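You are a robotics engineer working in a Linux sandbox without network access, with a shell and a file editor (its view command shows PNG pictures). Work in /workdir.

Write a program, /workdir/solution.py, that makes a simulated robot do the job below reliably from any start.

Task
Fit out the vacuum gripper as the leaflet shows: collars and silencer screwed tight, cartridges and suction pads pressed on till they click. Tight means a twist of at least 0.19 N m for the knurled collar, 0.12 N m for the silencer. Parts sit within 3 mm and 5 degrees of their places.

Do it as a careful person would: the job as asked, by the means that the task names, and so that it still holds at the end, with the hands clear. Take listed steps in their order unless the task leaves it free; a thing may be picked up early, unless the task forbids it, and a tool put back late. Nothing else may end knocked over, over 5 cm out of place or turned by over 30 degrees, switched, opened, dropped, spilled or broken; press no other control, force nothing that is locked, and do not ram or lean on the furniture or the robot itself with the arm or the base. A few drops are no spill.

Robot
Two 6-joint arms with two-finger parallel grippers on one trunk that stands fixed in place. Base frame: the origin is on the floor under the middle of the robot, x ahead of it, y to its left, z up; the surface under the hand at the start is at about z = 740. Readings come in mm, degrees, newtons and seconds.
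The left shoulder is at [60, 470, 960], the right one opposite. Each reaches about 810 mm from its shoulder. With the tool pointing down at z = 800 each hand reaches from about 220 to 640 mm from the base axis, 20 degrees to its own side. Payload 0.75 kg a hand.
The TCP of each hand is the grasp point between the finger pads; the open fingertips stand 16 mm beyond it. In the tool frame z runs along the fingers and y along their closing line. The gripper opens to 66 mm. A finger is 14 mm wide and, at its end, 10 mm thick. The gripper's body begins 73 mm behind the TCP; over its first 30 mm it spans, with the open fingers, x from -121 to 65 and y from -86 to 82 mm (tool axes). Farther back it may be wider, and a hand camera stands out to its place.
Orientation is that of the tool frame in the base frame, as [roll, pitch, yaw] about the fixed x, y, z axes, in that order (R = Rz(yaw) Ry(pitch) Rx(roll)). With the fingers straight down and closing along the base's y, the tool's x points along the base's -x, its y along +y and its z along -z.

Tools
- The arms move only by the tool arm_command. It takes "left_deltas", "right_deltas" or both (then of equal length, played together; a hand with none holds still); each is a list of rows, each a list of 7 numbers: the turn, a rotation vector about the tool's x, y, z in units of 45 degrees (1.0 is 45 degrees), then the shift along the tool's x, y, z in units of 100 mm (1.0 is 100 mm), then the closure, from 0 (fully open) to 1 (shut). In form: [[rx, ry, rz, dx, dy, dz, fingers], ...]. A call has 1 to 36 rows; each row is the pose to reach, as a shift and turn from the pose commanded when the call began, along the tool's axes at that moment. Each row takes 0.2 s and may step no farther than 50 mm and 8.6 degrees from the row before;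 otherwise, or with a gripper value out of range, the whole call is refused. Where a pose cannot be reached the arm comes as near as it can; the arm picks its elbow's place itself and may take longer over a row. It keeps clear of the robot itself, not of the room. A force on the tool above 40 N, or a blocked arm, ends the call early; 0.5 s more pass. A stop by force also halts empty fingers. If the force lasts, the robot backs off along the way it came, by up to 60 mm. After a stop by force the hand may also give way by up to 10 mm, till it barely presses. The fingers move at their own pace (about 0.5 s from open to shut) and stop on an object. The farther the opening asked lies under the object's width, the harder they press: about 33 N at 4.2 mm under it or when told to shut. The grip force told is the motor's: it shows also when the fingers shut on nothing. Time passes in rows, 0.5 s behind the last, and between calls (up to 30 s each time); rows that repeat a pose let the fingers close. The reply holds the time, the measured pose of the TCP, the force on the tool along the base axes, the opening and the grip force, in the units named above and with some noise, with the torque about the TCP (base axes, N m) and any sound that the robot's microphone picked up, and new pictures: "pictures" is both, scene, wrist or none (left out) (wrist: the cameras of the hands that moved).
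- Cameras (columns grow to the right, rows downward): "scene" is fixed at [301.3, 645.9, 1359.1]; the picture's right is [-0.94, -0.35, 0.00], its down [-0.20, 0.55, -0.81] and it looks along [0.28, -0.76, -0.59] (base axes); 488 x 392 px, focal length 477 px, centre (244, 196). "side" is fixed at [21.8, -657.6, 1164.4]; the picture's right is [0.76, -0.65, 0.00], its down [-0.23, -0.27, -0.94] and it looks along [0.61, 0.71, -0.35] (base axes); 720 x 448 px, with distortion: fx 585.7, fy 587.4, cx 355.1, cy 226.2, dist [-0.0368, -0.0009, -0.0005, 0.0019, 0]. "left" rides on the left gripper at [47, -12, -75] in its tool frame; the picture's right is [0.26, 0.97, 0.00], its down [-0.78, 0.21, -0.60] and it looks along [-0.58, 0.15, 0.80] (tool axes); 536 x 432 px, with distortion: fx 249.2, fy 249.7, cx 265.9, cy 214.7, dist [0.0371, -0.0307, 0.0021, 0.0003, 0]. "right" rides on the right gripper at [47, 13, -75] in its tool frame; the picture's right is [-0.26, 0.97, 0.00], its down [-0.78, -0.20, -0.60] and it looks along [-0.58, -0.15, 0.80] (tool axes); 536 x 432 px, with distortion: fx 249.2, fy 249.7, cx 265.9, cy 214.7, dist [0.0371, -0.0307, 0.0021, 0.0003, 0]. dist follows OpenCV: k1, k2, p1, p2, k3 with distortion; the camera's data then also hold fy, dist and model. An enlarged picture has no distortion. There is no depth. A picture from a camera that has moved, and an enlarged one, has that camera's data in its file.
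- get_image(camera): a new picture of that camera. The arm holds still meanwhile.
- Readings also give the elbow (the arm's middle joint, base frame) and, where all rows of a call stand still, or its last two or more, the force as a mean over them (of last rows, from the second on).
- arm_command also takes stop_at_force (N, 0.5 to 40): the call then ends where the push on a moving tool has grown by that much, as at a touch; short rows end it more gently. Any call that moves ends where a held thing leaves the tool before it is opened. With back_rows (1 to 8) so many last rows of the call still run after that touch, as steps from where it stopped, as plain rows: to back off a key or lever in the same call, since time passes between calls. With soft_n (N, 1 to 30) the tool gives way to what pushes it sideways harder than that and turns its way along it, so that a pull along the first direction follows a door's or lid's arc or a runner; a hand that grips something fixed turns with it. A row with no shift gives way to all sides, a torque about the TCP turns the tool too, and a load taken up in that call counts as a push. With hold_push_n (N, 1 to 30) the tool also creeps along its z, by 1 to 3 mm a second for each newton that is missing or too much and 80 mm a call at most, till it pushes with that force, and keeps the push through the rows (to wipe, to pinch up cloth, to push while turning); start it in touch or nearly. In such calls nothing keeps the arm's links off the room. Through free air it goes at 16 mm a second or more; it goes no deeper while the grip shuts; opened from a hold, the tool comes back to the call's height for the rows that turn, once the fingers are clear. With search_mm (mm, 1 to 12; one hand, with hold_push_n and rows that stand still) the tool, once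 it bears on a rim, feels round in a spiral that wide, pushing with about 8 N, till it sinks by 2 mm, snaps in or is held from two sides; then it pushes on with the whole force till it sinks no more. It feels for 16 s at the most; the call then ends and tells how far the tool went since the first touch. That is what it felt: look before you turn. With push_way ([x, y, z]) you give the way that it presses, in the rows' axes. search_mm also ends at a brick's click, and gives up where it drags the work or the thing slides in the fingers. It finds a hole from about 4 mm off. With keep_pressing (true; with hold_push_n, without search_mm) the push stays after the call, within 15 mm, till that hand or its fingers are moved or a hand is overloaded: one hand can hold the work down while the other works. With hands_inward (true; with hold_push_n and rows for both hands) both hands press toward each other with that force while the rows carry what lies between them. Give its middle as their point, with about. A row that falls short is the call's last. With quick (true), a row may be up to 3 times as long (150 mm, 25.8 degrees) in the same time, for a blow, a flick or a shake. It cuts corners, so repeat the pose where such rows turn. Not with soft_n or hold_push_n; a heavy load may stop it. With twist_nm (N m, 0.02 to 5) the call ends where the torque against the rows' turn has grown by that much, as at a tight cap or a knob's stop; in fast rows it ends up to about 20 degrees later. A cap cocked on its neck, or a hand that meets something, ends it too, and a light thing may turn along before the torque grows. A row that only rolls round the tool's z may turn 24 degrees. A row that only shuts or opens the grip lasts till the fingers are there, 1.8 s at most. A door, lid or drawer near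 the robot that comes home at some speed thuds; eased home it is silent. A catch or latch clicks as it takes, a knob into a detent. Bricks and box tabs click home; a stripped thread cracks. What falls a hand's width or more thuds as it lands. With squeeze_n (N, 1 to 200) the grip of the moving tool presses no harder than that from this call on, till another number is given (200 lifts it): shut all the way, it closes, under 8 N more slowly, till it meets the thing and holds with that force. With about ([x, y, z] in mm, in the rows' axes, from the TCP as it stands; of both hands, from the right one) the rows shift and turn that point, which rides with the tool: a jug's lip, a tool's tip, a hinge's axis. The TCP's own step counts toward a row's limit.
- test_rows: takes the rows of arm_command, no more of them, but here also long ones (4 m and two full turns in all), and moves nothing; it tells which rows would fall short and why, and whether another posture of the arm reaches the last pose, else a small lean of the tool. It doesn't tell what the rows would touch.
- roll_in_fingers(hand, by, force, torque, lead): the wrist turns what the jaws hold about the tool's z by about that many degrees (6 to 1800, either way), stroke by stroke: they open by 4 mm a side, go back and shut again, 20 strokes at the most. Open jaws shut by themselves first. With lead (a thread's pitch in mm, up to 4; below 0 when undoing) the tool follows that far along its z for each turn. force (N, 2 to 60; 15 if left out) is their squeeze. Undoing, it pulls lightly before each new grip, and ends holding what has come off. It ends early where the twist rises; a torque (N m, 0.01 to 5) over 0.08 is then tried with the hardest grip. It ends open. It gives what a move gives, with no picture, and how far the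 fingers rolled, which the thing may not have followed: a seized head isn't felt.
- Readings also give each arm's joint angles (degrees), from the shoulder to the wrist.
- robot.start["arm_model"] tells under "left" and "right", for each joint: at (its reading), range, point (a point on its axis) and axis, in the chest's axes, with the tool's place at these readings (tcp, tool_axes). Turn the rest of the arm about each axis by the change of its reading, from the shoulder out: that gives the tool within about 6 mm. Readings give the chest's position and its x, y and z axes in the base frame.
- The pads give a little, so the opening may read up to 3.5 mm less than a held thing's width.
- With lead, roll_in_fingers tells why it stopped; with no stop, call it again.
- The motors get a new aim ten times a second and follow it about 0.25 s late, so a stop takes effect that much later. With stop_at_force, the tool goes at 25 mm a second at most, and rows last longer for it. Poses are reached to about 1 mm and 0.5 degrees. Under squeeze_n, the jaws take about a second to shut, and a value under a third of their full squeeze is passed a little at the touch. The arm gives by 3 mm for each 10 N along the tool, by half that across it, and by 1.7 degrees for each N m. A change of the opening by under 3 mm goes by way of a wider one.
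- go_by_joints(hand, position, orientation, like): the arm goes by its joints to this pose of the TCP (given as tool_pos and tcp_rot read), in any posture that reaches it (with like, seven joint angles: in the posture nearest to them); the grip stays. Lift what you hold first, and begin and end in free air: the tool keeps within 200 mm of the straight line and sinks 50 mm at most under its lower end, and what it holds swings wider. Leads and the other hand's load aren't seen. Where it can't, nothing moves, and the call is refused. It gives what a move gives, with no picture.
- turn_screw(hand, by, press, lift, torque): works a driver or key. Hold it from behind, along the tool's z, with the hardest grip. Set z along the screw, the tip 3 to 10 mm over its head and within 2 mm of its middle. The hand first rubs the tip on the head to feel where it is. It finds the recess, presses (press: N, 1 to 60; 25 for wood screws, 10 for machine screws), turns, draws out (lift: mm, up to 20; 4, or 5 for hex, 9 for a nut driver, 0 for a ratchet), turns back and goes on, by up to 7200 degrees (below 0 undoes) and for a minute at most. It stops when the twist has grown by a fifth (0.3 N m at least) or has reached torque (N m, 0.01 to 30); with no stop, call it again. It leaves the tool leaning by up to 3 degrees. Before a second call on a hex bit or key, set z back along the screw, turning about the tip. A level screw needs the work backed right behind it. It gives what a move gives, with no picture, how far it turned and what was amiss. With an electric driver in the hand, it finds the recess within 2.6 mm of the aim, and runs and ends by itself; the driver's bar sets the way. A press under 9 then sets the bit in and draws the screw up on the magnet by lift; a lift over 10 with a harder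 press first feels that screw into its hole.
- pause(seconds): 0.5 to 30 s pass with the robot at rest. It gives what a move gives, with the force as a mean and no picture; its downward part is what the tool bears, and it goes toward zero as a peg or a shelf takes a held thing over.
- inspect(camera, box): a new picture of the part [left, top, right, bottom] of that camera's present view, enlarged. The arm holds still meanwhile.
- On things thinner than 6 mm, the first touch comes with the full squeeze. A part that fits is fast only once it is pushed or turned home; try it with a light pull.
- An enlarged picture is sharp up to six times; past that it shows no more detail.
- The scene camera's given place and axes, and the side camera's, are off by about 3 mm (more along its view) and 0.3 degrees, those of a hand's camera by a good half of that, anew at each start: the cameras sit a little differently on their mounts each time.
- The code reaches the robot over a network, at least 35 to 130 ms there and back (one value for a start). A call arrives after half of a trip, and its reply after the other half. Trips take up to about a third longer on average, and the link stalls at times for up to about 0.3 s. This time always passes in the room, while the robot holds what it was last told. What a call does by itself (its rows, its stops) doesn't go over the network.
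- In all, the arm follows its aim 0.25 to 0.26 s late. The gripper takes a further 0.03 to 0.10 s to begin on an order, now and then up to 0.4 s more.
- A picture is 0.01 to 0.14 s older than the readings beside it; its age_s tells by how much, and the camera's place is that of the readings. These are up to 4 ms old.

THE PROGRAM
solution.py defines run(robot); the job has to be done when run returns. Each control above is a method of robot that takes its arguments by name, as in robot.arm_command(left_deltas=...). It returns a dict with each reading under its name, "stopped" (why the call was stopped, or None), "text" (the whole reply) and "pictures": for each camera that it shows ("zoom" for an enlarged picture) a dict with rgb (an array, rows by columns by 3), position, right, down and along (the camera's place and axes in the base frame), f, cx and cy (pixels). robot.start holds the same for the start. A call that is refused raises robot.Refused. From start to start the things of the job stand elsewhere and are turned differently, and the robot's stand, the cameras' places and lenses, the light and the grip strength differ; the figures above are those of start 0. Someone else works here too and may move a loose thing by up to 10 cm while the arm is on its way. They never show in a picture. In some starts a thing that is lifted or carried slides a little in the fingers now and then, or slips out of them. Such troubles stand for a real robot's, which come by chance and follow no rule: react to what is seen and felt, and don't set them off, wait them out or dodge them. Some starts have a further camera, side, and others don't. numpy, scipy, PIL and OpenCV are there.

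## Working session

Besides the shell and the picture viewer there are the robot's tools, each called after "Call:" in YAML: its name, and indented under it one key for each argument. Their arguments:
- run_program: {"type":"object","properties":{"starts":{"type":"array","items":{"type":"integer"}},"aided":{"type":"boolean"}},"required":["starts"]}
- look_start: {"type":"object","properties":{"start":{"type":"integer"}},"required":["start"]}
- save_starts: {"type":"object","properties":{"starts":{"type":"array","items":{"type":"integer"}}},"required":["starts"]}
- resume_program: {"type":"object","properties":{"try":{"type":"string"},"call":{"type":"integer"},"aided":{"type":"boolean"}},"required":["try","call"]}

Start 0 reads:
t: 0.0
left_tool_pos: [312.1, 166.5, 1097.2]
left_tcp_rot: [179.4, -0.4, 179.9]
left_wrist_force: [0.1, 0.2, -0.1]
left_ft_torque: [-0.02, -0.01, -0.02]
left_opening: 66.1
left_finger_force: 0.2
left_joint angles: [50.3, 7.9, 0.0, 73.0, 0.0, 100.0, 50.1]
left_elbow: [125.7, 388.8, 1249.4]
right_tool_pos: [337.9, -99.3, 1044.5]
right_tcp_rot: [-179.3, -0.7, -179.8]
right_wrist_force: [1.0, -0.1, 0.3]
right_ft_torque: [-0.05, 0.0, 0.05]
right_opening: 66.0
right_finger_force: 0.0
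right_joint angles: [53.1, 21.9, 0.0, 62.6, 0.1, 96.4, 52.7]
right_elbow: [161.2, -336.2, 1214.4]
chest position: [-0.0, 0.0, 959.9]
chest axes: [[1.0, 0.0, 0.0], [0.0, 1.0, 0.0], [0.0, 0.0, 1.0]]
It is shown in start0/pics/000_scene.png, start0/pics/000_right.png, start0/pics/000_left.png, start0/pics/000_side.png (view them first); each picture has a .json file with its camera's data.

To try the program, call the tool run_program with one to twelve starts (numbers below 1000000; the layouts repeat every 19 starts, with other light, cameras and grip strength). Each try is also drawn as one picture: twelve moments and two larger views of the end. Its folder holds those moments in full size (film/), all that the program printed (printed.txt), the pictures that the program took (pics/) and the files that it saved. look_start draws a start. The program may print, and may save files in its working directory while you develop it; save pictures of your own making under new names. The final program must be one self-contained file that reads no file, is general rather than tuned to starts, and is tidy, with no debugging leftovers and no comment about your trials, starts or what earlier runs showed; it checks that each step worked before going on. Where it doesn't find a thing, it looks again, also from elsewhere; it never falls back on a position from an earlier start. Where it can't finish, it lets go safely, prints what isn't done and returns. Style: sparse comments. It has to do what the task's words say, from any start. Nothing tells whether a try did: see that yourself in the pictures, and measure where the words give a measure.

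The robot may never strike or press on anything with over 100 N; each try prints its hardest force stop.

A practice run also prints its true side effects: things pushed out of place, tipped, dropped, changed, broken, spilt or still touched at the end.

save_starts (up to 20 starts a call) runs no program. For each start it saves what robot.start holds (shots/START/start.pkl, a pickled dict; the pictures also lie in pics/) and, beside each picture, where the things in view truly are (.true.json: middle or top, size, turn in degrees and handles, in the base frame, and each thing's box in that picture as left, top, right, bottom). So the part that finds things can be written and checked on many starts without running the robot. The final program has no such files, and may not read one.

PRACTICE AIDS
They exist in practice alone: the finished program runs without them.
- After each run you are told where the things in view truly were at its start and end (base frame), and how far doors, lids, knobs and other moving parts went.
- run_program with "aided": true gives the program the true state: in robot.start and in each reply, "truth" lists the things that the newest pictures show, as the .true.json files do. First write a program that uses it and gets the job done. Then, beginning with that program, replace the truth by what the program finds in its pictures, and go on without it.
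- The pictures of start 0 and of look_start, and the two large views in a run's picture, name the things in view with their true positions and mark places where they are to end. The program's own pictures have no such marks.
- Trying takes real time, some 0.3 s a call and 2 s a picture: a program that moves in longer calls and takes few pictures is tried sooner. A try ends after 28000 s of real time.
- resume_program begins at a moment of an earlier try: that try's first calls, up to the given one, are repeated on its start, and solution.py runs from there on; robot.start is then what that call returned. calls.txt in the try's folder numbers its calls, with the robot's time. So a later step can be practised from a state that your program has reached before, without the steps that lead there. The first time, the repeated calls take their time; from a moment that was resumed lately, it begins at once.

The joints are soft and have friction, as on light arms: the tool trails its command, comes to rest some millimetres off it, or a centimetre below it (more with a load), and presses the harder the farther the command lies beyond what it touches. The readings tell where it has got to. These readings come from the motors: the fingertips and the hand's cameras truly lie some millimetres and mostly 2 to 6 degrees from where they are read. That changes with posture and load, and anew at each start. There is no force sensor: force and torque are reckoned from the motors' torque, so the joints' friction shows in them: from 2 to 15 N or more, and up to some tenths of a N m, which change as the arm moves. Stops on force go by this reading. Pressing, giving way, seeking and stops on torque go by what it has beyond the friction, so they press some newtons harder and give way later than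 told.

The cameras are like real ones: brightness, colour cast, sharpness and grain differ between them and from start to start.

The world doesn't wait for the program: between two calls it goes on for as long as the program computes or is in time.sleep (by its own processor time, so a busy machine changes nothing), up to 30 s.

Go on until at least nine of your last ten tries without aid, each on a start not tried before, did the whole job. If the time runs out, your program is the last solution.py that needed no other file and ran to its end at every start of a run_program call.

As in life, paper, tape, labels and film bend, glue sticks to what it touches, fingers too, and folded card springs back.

```bash
cd /workdir; ls -laR . | head -50; nproc; free -g; python3 -c "import numpy, scipy, cv2, PIL; print(numpy.__version__, scipy.__version__, cv2.__version__, PIL.__version__)"; for f in start0/pics/*.json; do echo $f; cat $f; echo; done
```

```text
.:
total 16
drwxr-xr-x  4 agent agent 4096 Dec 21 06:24 .
drwxr-xr-x 22 root  root  4096 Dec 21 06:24 ..
drwxr-xr-x  2 agent agent 4096 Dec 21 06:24 pics
drwxr-xr-x  3 agent agent 4096 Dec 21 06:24 start0

./pics:
total 8
drwxr-xr-x 2 agent agent 4096 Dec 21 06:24 .
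drwxr-xr-x 4 agent agent 4096 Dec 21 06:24 ..

./start0:
total 12
drwxr-xr-x 3 agent agent 4096 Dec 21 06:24 .
drwxr-xr-x 4 agent agent 4096 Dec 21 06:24 ..
drwxr-xr-x 2 agent agent 4096 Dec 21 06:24 pics

./start0/pics:
total 1280
drwxr-xr-x 2 agent agent   4096 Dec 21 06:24 .
drwxr-xr-x 3 agent agent   4096 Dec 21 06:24 ..
-rw-r--r-- 1 agent agent    274 Jan  1  1970 000_left.json
-rw-r--r-- 1 agent agent 299096 Jan  1  1970 000_left.png
-rw-r--r-- 1 agent agent    276 Jan  1  1970 000_right.json
-rw-r--r-- 1 agent agent 286310 Jan  1  1970 000_right.png
-rw-r--r-- 1 agent agent    196 Jan  1  1970 000_scene.json
-rw-r--r-- 1 agent agent 300433 Jan  1  1970 000_scene.png
-rw-r--r-- 1 agent agent    275 Jan  1  1970 000_side.json
-rw-r--r-- 1 agent agent 390754 Jan  1  1970 000_side.png
2
               total        used        free      shared  buff/cache   available
Mem:               3           0           3           0           0           3
Swap:              0           0           0
2.3.5 1.16.1 4.12.0 12.3.0
start0/pics/000_left.json
{"position": [264.6, 154.1, 1172.8], "right": [-0.2538, 0.9672, 0.0142], "down": [0.7817, 0.1965, 0.5918], "along": [0.5695, 0.1613, -0.8059], "f": 249.2, "cx": 265.9, "cy": 214.7, "fy": 249.7, "dist": [0.0371, -0.0307, 0.0021, 0.0003, 0], "model": "radial", "age_s": 0.029}
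start0/pics/000_right.json
{"position": [291.7, -86.0, 1119.7], "right": [0.2519, 0.9677, -0.0143], "down": [0.7821, -0.1947, 0.5918], "along": [0.5699, -0.1603, -0.8059], "f": 249.2, "cx": 265.9, "cy": 214.7, "fy": 249.7, "dist": [0.0371, -0.0307, 0.0021, 0.0003, 0], "model": "radial", "age_s": 0.021}
start0/pics/000_scene.json
{"position": [301.3, 645.9, 1359.1], "right": [-0.9378, -0.3472, 0.0], "down": [-0.2045, 0.5522, -0.8083], "along": [0.2807, -0.758, -0.5888], "f": 477.2, "cx": 244.0, "cy": 196.0, "age_s": 0.039}
start0/pics/000_side.json
{"position": [21.8, -657.6, 1164.4], "right": [0.7583, -0.6519, 0.0], "down": [-0.2292, -0.2666, -0.9362], "along": [0.6103, 0.7099, -0.3516], "f": 585.7, "cx": 355.1, "cy": 226.2, "fy": 587.4, "dist": [-0.0368, -0.0009, -0.0005, 0.0019, 0], "model": "radial", "age_s": 0.03}
```

View /workdir/start0/pics/000_scene.png

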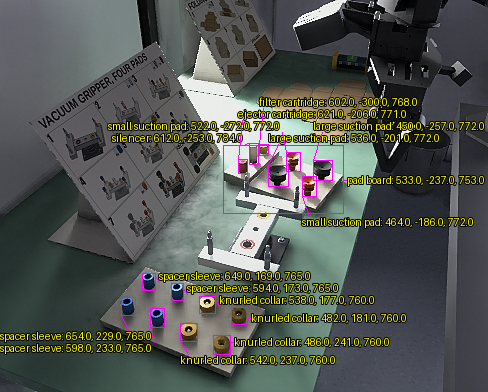

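View /workdir/start0/pics/000_right.png

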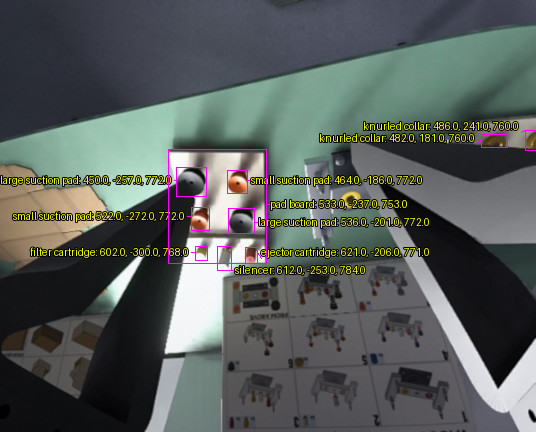

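View /workdir/start0/pics/000_left.png

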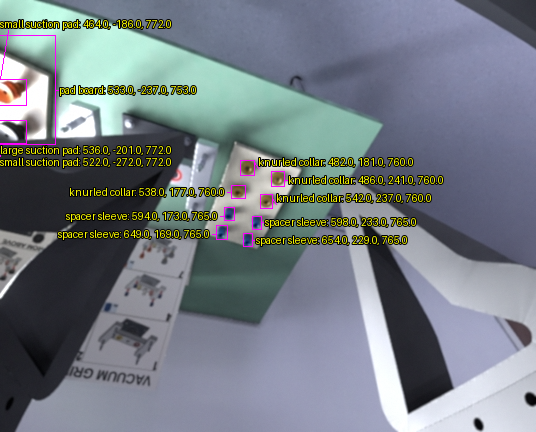

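View /workdir/start0/pics/000_side.png

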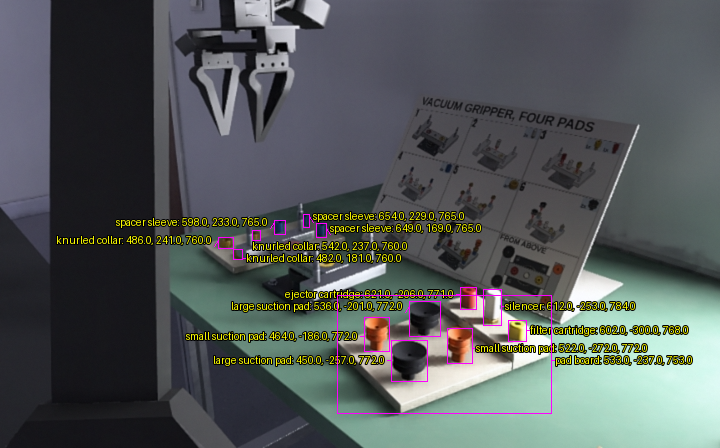

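Call:
save_starts:
  starts: [0,1,2,3,4,5,6,7,8,9,10,11,12,13,14,15,16,17,18]

```text
shots/0: start.pkl, pics/000_scene.true.json, pics/000_right.true.json, pics/000_left.true.json, pics/000_side.true.json
shots/1: start.pkl, pics/000_scene.true.json, pics/000_right.true.json, pics/000_left.true.json, pics/000_side.true.json
shots/2: start.pkl, pics/000_scene.true.json, pics/000_right.true.json, pics/000_left.true.json, pics/000_side.true.json
shots/3: start.pkl, pics/000_scene.true.json, pics/000_right.true.json, pics/000_left.true.json, pics/000_side.true.json
shots/4: start.pkl, pics/000_scene.true.json, pics/000_right.true.json, pics/000_left.true.json, pics/000_side.true.json
shots/5: start.pkl, pics/000_scene.true.json, pics/000_right.true.json, pics/000_left.true.json, pics/000_side.true.json
shots/6: start.pkl, pics/000_scene.true.json, pics/000_right.true.json, pics/000_left.true.json, pics/000_side.true.json
shots/7: start.pkl, pics/000_scene.true.json, pics/000_right.true.json, pics/000_left.true.json, pics/000_side.true.json
shots/8: start.pkl, pics/000_scene.true.json, pics/000_right.true.json, pics/000_left.true.json, pics/000_side.true.json
shots/9: start.pkl, pics/000_scene.true.json, pics/000_right.true.json, pics/000_left.true.json, pics/000_side.true.json
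shots/10: start.pkl, pics/000_scene.true.json, pics/000_right.true.json, pics/000_left.true.json, pics/000_side.true.json
shots/11: start.pkl, pics/000_scene.true.json, pics/000_right.true.json, pics/000_left.true.json, pics/000_side.true.json
shots/12: start.pkl, pics/000_scene.true.json, pics/000_right.true.json, pics/000_left.true.json, pics/000_side.true.json
shots/13: start.pkl, pics/000_scene.true.json, pics/000_right.true.json, pics/000_left.true.json, pics/000_side.true.json
shots/14: start.pkl, pics/000_scene.true.json, pics/000_right.true.json, pics/000_left.true.json, pics/000_side.true.json
shots/15: start.pkl, pics/000_scene.true.json, pics/000_right.true.json, pics/000_left.true.json, pics/000_side.true.json
shots/16: start.pkl, pics/000_scene.true.json, pics/000_right.true.json, pics/000_left.true.json, pics/000_side.true.json
shots/17: start.pkl, pics/000_scene.true.json, pics/000_right.true.json, pics/000_left.true.json, pics/000_side.true.json
shots/18: start.pkl, pics/000_scene.true.json, pics/000_right.true.json, pics/000_left.true.json, pics/000_side.true.json
```

```bash
cd /workdir; cat > solution.py <<'EOF'
import numpy as np, pickle
def run(robot):
    s = robot.start
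    print({k:(v if k not in ('pictures',) else list(v)) for k,v in s.items()})
    for box in ([415,90,640,300],[415,100,530,200],[490,100,600,200],[530,110,640,210],[390,150,500,250],[460,160,570,260],[520,170,630,270],[400,200,510,300],[480,215,590,315],[250,190,400,310],[340,280,550,420]):
        r = robot.inspect(camera='side', box=box)
        print(r['text'])
    for box in ([30,40,230,260],[190,180,310,290],[100,260,260,380],[215,130,350,220]):
        r = robot.inspect(camera='scene', box=box)
        print(r['text'])
EOF
```

```text
(no output)
```

Call:
run_program:
  starts: [0]
  aided: true

```text
start 0: the program ran to its end; ended at 1 s after 15 calls; force stops 0; side effects: none; picture: runs/002_start0/film.png
truly, at the start (base frame, mm): spacer sleeve middle [654.0, 229.0, 765.0], turned 86.0 degrees; spacer sleeve middle [649.0, 169.0, 765.0], turned 86.0 degrees; spacer sleeve middle [598.0, 233.0, 765.0], turned 86.0 degrees; spacer sleeve middle [594.0, 173.0, 765.0], turned 86.0 degrees; knurled collar middle [542.0, 237.0, 760.0], turned 86.0 degrees; large suction pad middle [536.0, -201.0, 772.0], turned 79.0 degrees; knurled collar middle [538.0, 177.0, 760.0], turned 86.0 degrees; large suction pad middle [450.0, -257.0, 772.0], turned 79.0 degrees; knurled collar middle [486.0, 241.0, 760.0], turned 86.0 degrees; small suction pad middle [522.0, -272.0, 772.0], turned 79.0 degrees; knurled collar middle [482.0, 181.0, 760.0], turned 86.0 degrees; small suction pad middle [464.0, -186.0, 772.0], turned 79.0 degrees; silencer middle [612.0, -253.0, 784.0], turned 79.0 degrees; ejector cartridge middle [621.0, -206.0, 771.0], turned 79.0 degrees; filter cartridge middle [602.0, -300.0, 768.0], turned 79.0 degrees; pad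 board middle [533.0, -237.0, 753.0], turned -101.0 degrees
truly, at the end (base frame, mm): spacer sleeve middle [654.0, 229.0, 765.0], turned 86.0 degrees; spacer sleeve middle [649.0, 169.0, 765.0], turned 86.0 degrees; spacer sleeve middle [598.0, 233.0, 765.0], turned 86.0 degrees; spacer sleeve middle [594.0, 173.0, 765.0], turned 86.0 degrees; knurled collar middle [542.0, 237.0, 760.0], turned 86.0 degrees; large suction pad middle [536.0, -201.0, 772.0], turned 79.0 degrees; knurled collar middle [538.0, 177.0, 760.0], turned 86.0 degrees; large suction pad middle [450.0, -257.0, 772.0], turned 79.0 degrees; knurled collar middle [486.0, 241.0, 760.0], turned 86.0 degrees; small suction pad middle [522.0, -272.0, 772.0], turned 79.0 degrees; knurled collar middle [482.0, 181.0, 760.0], turned 86.0 degrees; small suction pad middle [464.0, -186.0, 772.0], turned 79.0 degrees; silencer middle [612.0, -253.0, 784.0], turned 79.0 degrees; ejector cartridge middle [621.0, -206.0, 771.0], turned 79.0 degrees; filter cartridge middle [602.0, -300.0, 768.0], turned 79.0 degrees; pad board middle [533.0, -237.0, 753.0], turned -101.0 degrees
': 0, 'foot_top_z': [750.0, 792.0]}, {'name': 'filter cartridge', 'centre': [602.0, -300.0, 768.0], 'size': [21.0, 21.0, 36.0], 'yaw': 79.0, 'tilt': 0, 'foot_top_z': [750.0, 786.0]}, {'name': 'pad board', 'centre': [533.0, -237.0, 753.0], 'size': [150.0, 230.0, 26.0], 'yaw': -101.0, 'tilt': 0, 'foot_top_z': [740.0, 766.0]}], 'pictures': ['scene', 'right', 'left', 'side'], 'arm_model': {'left': {'at': [50.25, 7.94, 0.0, 72.97, -0.02, 99.97, 50.09], 'range': [[-175.0, 175.0], [-104.0, 70.0], [0.0, 0.0], [2.0, 178.0], [-175.0, 175.0], [-105.0, 126.0], [-175.0, 175.0]], 'point': [[60.0, 470.0, -48.0], [60.0, 470.0, 0.0], [60.0, 470.0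, 0.0], [124.2, 392.8, 288.9], [250.5, 240.9, 320.5], [313.6, 165.0, 336.3], [312.6, 166.3, 231.6]], 'axis': [[0.0, 0.0, -1.0], [0.7689, 0.6394, 0.0], [0.0, 0.0, 0.0], [0.7689, 0.6394, 0.0], [-0.6314, 0.7592, -0.158], [0.7688, 0.6395, 0.0003], [0.0096, -0.012, 0.9999]], 'slides': [False, False, False, False, False, False, False], 'tcp': [311.8, 167.4, 136.6], 'tool_axes': [[-1.0, 0.0019, 0.0088], [0.002, 0.9999, 0.012], [-0.0088, 0.012, -0.9999]]}, 'right': {'at': [53.08, 21.94, 0.0, 62.63, 0.05, 96.37, 52.7], 'range': [[-175.0, 175.0], [-104.0, 70.0], [0.0, 0.0], [2.0, 178.0], [-175.0, 175.0], [-105.0, 126.0], [-175.0, 175.0]], 'point': [[60.0, -470.0, -48.1], [60.0, -470.0, 0.0], [60.0, -470.0, 0.0], [160.5, -336.2, 256.0], [280.1, -177.1, 275.0], [339.9, -97.5, 284.4], [338.8, -98.8, 179.7]], 'axis': [[0.0, 0.0, 1.0], [-0.7994, 0.6007, 0.0], [0.0, 0.0, 0.0], [-0.7994, 0.6007, 0.0], [0.598, 0.7959, 0.0946], [-0.7995, 0.6007, 0.0009], [-0.0106, -0.0126, -0.9999]], 'slides': [False, False, False, False, False, False, False], 'tcp': [337.9, -100.0, 84.7], 'tool_axes': [[-0.9999, -0.0057, 0.0099], [-0.0059, 0.9999, -0.0125], [-0.0098, -0.0126, -0.9999]]}}}
2.13 times; it has an f, cx and cy of its own
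4.49 times; it has an f, cx and cy of its own
4.48 times; it has an f, cx and cy of its own
4.47 times; it has an f, cx and cy of its own
4.50 times; it has an f, cx and cy of its own
4.50 times; it has an f, cx and cy of its own
4.48 times; it has an f, cx and cy of its own
4.50 times; it has an f, cx and cy of its own
4.49 times; it has an f, cx and cy of its own
3.75 times; it has an f, cx and cy of its own
3.19 times; it has an f, cx and cy of its own
1.78 times; it has an f, cx and cy of its own
3.56 times; it has an f, cx and cy of its own
3.05 times; it has an f, cx and cy of its own
3.61 times; it has an f, cx and cy of its own
```

```bash
cd /workdir; ls -R runs/002_start0 | head -80; cat runs/002_start0/printed.txt | head -c 6000; echo; cat runs/002_start0/calls.txt; ls shots/0 shots/0/pics; cat shots/0/pics/000_scene.true.json
```

```text
runs/002_start0:
calls.txt
film
film.png
pics
printed.txt
solution.py

runs/002_start0/film:
00_0s.png
01_0s.png
02_0s.png
03_0s.png
04_0s.png
05_0s.png
06_1s.png
07_1s.png
08_1s.png
09_1s.png
10_1s.png
11_1s.png

runs/002_start0/pics:
000_left.json
000_left.png
000_right.json
000_right.png
000_scene.json
000_scene.png
000_side.json
000_side.png
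001_zoom.json
001_zoom.png
002_zoom.json
002_zoom.png
003_zoom.json
003_zoom.png
004_zoom.json
004_zoom.png
005_zoom.json
005_zoom.png
006_zoom.json
006_zoom.png
007_zoom.json
007_zoom.png
008_zoom.json
008_zoom.png
009_zoom.json
009_zoom.png
010_zoom.json
010_zoom.png
011_zoom.json
011_zoom.png
012_zoom.json
012_zoom.png
013_zoom.json
013_zoom.png
014_zoom.json
014_zoom.png
015_zoom.json
015_zoom.png
{'stopped': None, 'text': 't: 0.0\nleft_tool_pos: [312.1, 166.5, 1097.2]\nleft_tcp_rot: [179.4, -0.4, 179.9]\nleft_wrist_force: [0.1, 0.2, -0.1]\nleft_ft_torque: [-0.02, -0.01, -0.02]\nleft_opening: 66.1\nleft_finger_force: 0.2\nleft_joint angles: [50.3, 7.9, 0.0, 73.0, 0.0, 100.0, 50.1]\nleft_elbow: [125.7, 388.8, 1249.4]\nright_tool_pos: [337.9, -99.3, 1044.5]\nright_tcp_rot: [-179.3, -0.7, -179.8]\nright_wrist_force: [1.0, -0.1, 0.3]\nright_ft_torque: [-0.05, 0.0, 0.05]\nright_opening: 66.0\nright_finger_force: 0.0\nright_joint angles: [53.1, 21.9, 0.0, 62.6, 0.1, 96.4, 52.7]\nright_elbow: [161.2, -336.2, 1214.4]\nchest position: [-0.0, 0.0, 959.9]\nchest axes: [[1.0, 0.0, 0.0], [0.0, 1.0, 0.0], [0.0, 0.0, 1.0]]', 't': 0.0, 'left_tool_pos': [312.1, 166.5, 1097.2], 'left_tcp_rot': [179.4, -0.4, 179.9], 'left_wrist_force': [0.1, 0.2, -0.1], 'left_ft_torque': [-0.02, -0.01, -0.02], 'left_opening': 66.1, 'left_finger_force': 0.2, 'left_joint angles': [50.3, 7.9, 0.0, 73.0, 0.0, 100.0, 50.1], 'left_elbow': [125.7, 388.8, 1249.4], 'right_tool_pos': [337.9, -99.3, 1044.5], 'right_tcp_rot': [-179.3, -0.7, -179.8], 'right_wrist_force': [1.0, -0.1, 0.3], 'right_ft_torque': [-0.05, 0.0, 0.05], 'right_opening': 66.0, 'right_finger_force': 0.0, 'right_joint angles': [53.1, 21.9, 0.0, 62.6, 0.1, 96.4, 52.7], 'right_elbow': [161.2, -336.2, 1214.4], 'chest position': [-0.0, 0.0, 959.9],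 'chest axes': [[1.0, 0.0, 0.0], [0.0, 1.0, 0.0], [0.0, 0.0, 1.0]], 'truth': [{'name': 'spacer sleeve', 'centre': [654.0, 229.0, 765.0], 'size': [19.0, 19.0, 22.0], 'yaw': 86.0, 'tilt': 0, 'foot_top_z': [754.0, 776.0]}, {'name': 'spacer sleeve', 'centre': [649.0, 169.0, 765.0], 'size': [19.0, 19.0, 22.0], 'yaw': 86.0, 'tilt': 0, 'foot_top_z': [754.0, 776.0]}, {'name': 'spacer sleeve', 'centre': [598.0, 233.0, 765.0], 'size': [19.0, 19.0, 22.0], 'yaw': 86.0, 'tilt': 0, 'foot_top_z': [754.0, 776.0]}, {'name': 'spacer sleeve', 'centre': [594.0, 173.0, 765.0], 'size': [19.0, 19.0, 22.0], 'yaw': 86.0, 'tilt': 0, 'foot_top_z': [754.0, 776.0]}, {'name': 'knurled collar', 'centre': [542.0, 237.0, 760.0], 'size': [25.0, 25.0, 12.0], 'yaw': 86.0, 'tilt': 0, 'foot_top_z': [754.0, 766.0]}, {'name': 'large suction pad', 'centre': [536.0, -201.0, 772.0], 'size': [42.0, 42.0, 36.0], 'yaw': 79.0, 'tilt': 0, 'foot_top_z': [754.0, 790.0]}, {'name': 'knurled collar', 'centre': [538.0, 177.0, 760.0], 'size': [25.0, 25.0, 12.0], 'yaw': 86.0, 'tilt': 0, 'foot_top_z': [754.0, 766.0]}, {'name': 'large suction pad', 'centre': [450.0, -257.0, 772.0], 'size': [42.0, 42.0, 36.0], 'yaw': 79.0, 'tilt': 0, 'foot_top_z': [754.0, 790.0]}, {'name': 'knurled collar', 'centre': [486.0, 241.0, 760.0], 'size': [25.0, 25.0, 12.0], 'yaw': 86.0, 'tilt': 0, 'foot_top_z': [754.0, 766.0]}, {'name': 'small suction pad', 'centre': [522.0, -272.0, 772.0], 'size': [30.0, 30.0, 36.0], 'yaw': 79.0, 'tilt': 0, 'foot_top_z': [754.0, 790.0]}, {'name': 'knurled collar', 'centre': [482.0, 181.0, 760.0], 'size': [25.0, 25.0, 12.0], 'yaw': 86.0, 'tilt': 0, 'foot_top_z': [754.0, 766.0]}, {'name': 'small suction pad', 'centre': [464.0, -186.0, 772.0], 'size': [30.0, 30.0, 36.0], 'yaw': 79.0, 'tilt': 0, 'foot_top_z': [754.0, 790.0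]}, {'name': 'silencer', 'centre': [612.0, -253.0, 784.0], 'size': [21.0, 21.0, 52.0], 'yaw': 79.0, 'tilt': 0, 'foot_top_z': [758.0, 810.0]}, {'name': 'ejector cartridge', 'centre': [621.0, -206.0, 771.0], 'size': [21.0, 21.0, 42.0], 'yaw': 79.0, 'tilt': 0, 'foot_top_z': [750.0, 792.0]}, {'name': 'filter cartridge', 'centre': [602.0, -300.0, 768.0], 'size': [21.0, 21.0, 36.0], 'yaw': 79.0, 'tilt': 0, 'foot_top_z': [750.0, 786.0]}, {'name': 'pad board', 'centre': [533.0, -237.0, 753.0], 'size': [150.0, 230.0, 26.0], 'yaw': -101.0, 'tilt': 0, 'foot_top_z': [740.0, 766.0]}], 'pictures': ['scene', 'right', 'left', 'side'], 'arm_model': {'left': {'at': [50.25, 7.94, 0.0, 72.97, -0.02, 99.97, 50.09], 'range': [[-175.0, 175.0], [-104.0, 70.0], [0.0, 0.0], [2.0, 178.0], [-175.0, 175.0], [-105.0, 126.0], [-175.0, 175.0]], 'point': [[60.0, 470.0, -48.0], [60.0, 470.0, 0.0], [60.0, 470.0, 0.0], [124.2, 392.8, 288.9], [250.5, 240.9, 320.5], [313.6, 165.0, 336.3], [312.6, 166.3, 231.6]], 'axis': [[0.0, 0.0, -1.0], [0.7689, 0.6394, 0.0], [0.0, 0.0, 0.0], [0.7689, 0.6394, 0.0], [-0.6314, 0.7592, -0.158], [0.7688, 0.6395, 0.0003], [0.0096, -0.012, 0.9999]], 'slides': [False, False, False, False, False, False, False], 'tcp': [311.8, 167.4, 136.6], 'tool_axes': [[-1.0, 0.0019, 0.0088], [0.002, 0.9999, 0.012], [-0.0088, 0.012, -0.9999]]}, 'right': {'at': [53.08, 21.94, 0.0, 62.63, 0.05, 96.37, 52.7], 'range': [[-175.0, 175.0], [-104.0, 70.0], [0.0, 0.0], [2.0, 178.0], [-175.0, 175.0], [-105.0, 126.0], [-175.0, 175.0]], 'point': [[60.0, -470.0, -48.1], [60.0, -470.0, 0.0], [60.0, -470.0, 0.0], [160.5, -336.2, 256.0], [280.1, -177.1, 275.0], [339.9, -97.5, 284.4], [338.8, -98.8, 179.7]], 'axis': [[0.0, 0.0, 1.0], [-0.7994, 0.6007, 0.0], [0.0, 0.0, 0.0], [-0.7994, 0.6007, 0.0], [0.598, 0.7959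, 0.0946], [-0.7995, 0.6007, 0.0009], [-0.0106, -0.0126, -0.9999]], 'slides': [False, False, False, False, False, False, False], 'tcp': [337.9, -100.0, 84.7], 'tool_axes': [[-0.9999, -0.0057, 0.0099], [-0.0059, 0.9999, -0.0125], [-0.0098, -0.0126, -0.9999]]}}}
2.13 times; it has an f, cx and cy of its own
4.49 times; it has an f, cx and cy of its own
4.48 times; it has an f, cx and cy of its own
4.47 times; it has an f, cx and cy of its own
4.50 times; it has an f, cx and cy of its own
4.50 times; it has an f, cx and cy of its own
4.48 times; it has an f, cx and cy of its own
4.50 times; it has an f, cx and cy of its own
4.49 times; it has an f, cx and cy of its own
3.75 times; it has an f, cx and cy of its own
3.19 times; it has an f, cx and cy of its own
1.78 times; it has an f, cx and cy of its own
3.56 times; it has an f, cx and cy of its own
3.05 times; it has an f, cx and cy of its own
3.61 times; it has an f, cx and cy of its own

1 0.1 s inspect
2 0.1 s inspect
3 0.2 s inspect
4 0.3 s inspect
5 0.4 s inspect
6 0.5 s inspect
7 0.5 s inspect
8 0.6 s inspect
9 0.7 s inspect
10 0.7 s inspect
11 0.8 s inspect
12 0.9 s inspect
13 0.9 s inspect
14 1.0 s inspect
15 1.1 s inspect
shots/0:
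pics
start.pkl

shots/0/pics:
000_left.json
000_left.png
000_left.true.json
000_right.json
000_right.png
000_right.true.json
000_scene.json
000_scene.png
000_scene.true.json
000_side.json
000_side.png
000_side.true.json
{"time_s": 0.0, "things": [{"name": "spacer sleeve", "centre": [654.0, 229.0, 765.0], "size": [19.0, 19.0, 22.0], "yaw": 86.0, "tilt": 0, "foot_top_z": [754.0, 776.0], "box": [121, 297, 135, 315]}, {"name": "spacer sleeve", "centre": [649.0, 169.0, 765.0], "size": [19.0, 19.0, 22.0], "yaw": 86.0, "tilt": 0, "foot_top_z": [754.0, 776.0], "box": [142, 273, 155, 290]}, {"name": "spacer sleeve", "centre": [598.0, 233.0, 765.0], "size": [19.0, 19.0, 22.0], "yaw": 86.0, "tilt": 0, "foot_top_z": [754.0, 776.0], "box": [150, 308, 164, 327]}, {"name": "spacer sleeve", "centre": [594.0, 173.0, 765.0], "size": [19.0, 19.0, 22.0], "yaw": 86.0, "tilt": 0, "foot_top_z": [754.0, 776.0], "box": [171, 283, 183, 300]}, {"name": "knurled collar", "centre": [542.0, 237.0, 760.0], "size": [25.0, 25.0, 12.0], "yaw": 86.0, "tilt": 0, "foot_top_z": [754.0, 766.0], "box": [180, 323, 197, 341]}, {"name": "large suction pad", "centre": [536.0, -201.0, 772.0], "size": [42.0, 42.0, 36.0], "yaw": 79.0, "tilt": 0, "foot_top_z": [754.0, 790.0], "box": [268, 165, 288, 186]}, {"name": "knurled collar", "centre": [538.0, 177.0, 760.0], "size": [25.0, 25.0, 12.0], "yaw": 86.0, "tilt": 0, "foot_top_z": [754.0, 766.0], "box": [199, 296, 215, 313]}, {"name": "large suction pad", "centre": [450.0, -257.0, 772.0], "size": [42.0, 42.0, 36.0], "yaw": 79.0, "tilt": 0, "foot_top_z": [754.0, 790.0], "box": [313, 160, 332, 180]}, {"name": "knurled collar", "centre": [486.0, 241.0, 760.0], "size": [25.0, 25.0, 12.0], "yaw": 86.0, "tilt": 0, "foot_top_z": [754.0, 766.0], "box": [213, 335, 230, 354]}, {"name":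 "small suction pad", "centre": [522.0, -272.0, 772.0], "size": [30.0, 30.0, 36.0], "yaw": 79.0, "tilt": 0, "foot_top_z": [754.0, 790.0], "box": [286, 152, 300, 171]}, {"name": "knurled collar", "centre": [482.0, 181.0, 760.0], "size": [25.0, 25.0, 12.0], "yaw": 86.0, "tilt": 0, "foot_top_z": [754.0, 766.0], "box": [231, 307, 247, 324]}, {"name": "small suction pad", "centre": [464.0, -186.0, 772.0], "size": [30.0, 30.0, 36.0], "yaw": 79.0, "tilt": 0, "foot_top_z": [754.0, 790.0], "box": [302, 176, 316, 196]}, {"name": "silencer", "centre": [612.0, -253.0, 784.0], "size": [21.0, 21.0, 52.0], "yaw": 79.0, "tilt": 0, "foot_top_z": [758.0, 810.0], "box": [249, 143, 258, 164]}, {"name": "ejector cartridge", "centre": [621.0, -206.0, 771.0], "size": [21.0, 21.0, 42.0], "yaw": 79.0, "tilt": 0, "foot_top_z": [750.0, 792.0], "box": [238, 159, 247, 173]}, {"name": "filter cartridge", "centre": [602.0, -300.0, 768.0], "size": [21.0, 21.0, 36.0], "yaw": 79.0, "tilt": 0, "foot_top_z": [750.0, 786.0], "box": [259, 144, 268, 155]}, {"name": "pad board", "centre": [533.0, -237.0, 753.0], "size": [150.0, 230.0, 26.0], "yaw": -101.0, "tilt": 0, "foot_top_z": [740.0, 766.0], "box": [223, 145, 343, 213]}]}
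```

View /workdir/runs/002_start0/pics/001_zoom.png

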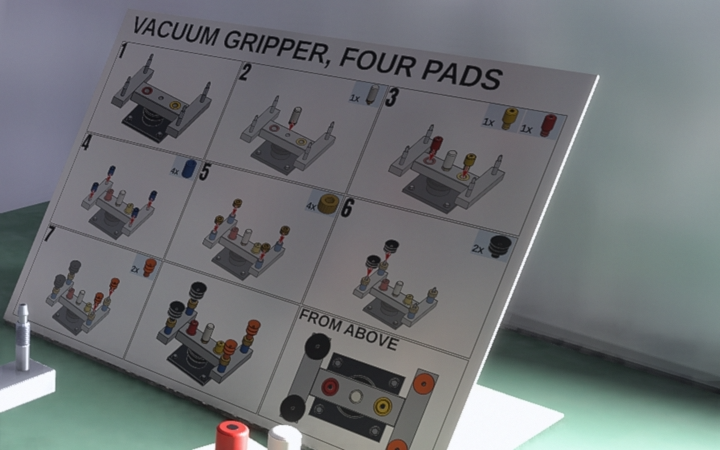

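```bash
cd /workdir; mkdir -p v; cat > mont.py <<'EOF'
import sys, numpy as np
from PIL import Image, ImageDraw
def mont(files, out, cols=3, scale=1.0, gain=1.0, label=True):
    ims=[Image.open(f).convert('RGB') if isinstance(f,str) else Image.fromarray(f) for f in files]
    ims=[im.resize((int(im.width*scale),int(im.height*scale)),Image.LANCZOS) for im in ims]
    w=max(i.width for i in ims); h=max(i.height for i in ims)
    rows=(len(ims)+cols-1)//cols
    M=Image.new('RGB',(w*cols,h*rows))
    for k,im in enumerate(ims):
        if gain!=1.0:
            im=Image.fromarray(np.clip(np.asarray(im)*gain,0,255).astype(np.uint8))
        if label:
            d=ImageDraw.Draw(im); d.text((3,3),files[k].split('/')[-1] if isinstance(files[k],str) else str(k),fill=(255,255,0))
        M.paste(im,((k%cols)*w,(k//cols)*h))
    M.save(out)
if __name__=='__main__':
    out=sys.argv[1]; cols=int(sys.argv[2]); scale=float(sys.argv[3]); gain=float(sys.argv[4])
    mont(sys.argv[5:],out,cols,scale,gain)
EOF
python3 mont.py v/a.png 3 1 2.0 runs/002_start0/pics/00[2-9]_zoom.png; python3 mont.py v/b.png 3 1 1.0 runs/002_start0/pics/01[0-5]_zoom.png
```

```text
(no output)
```

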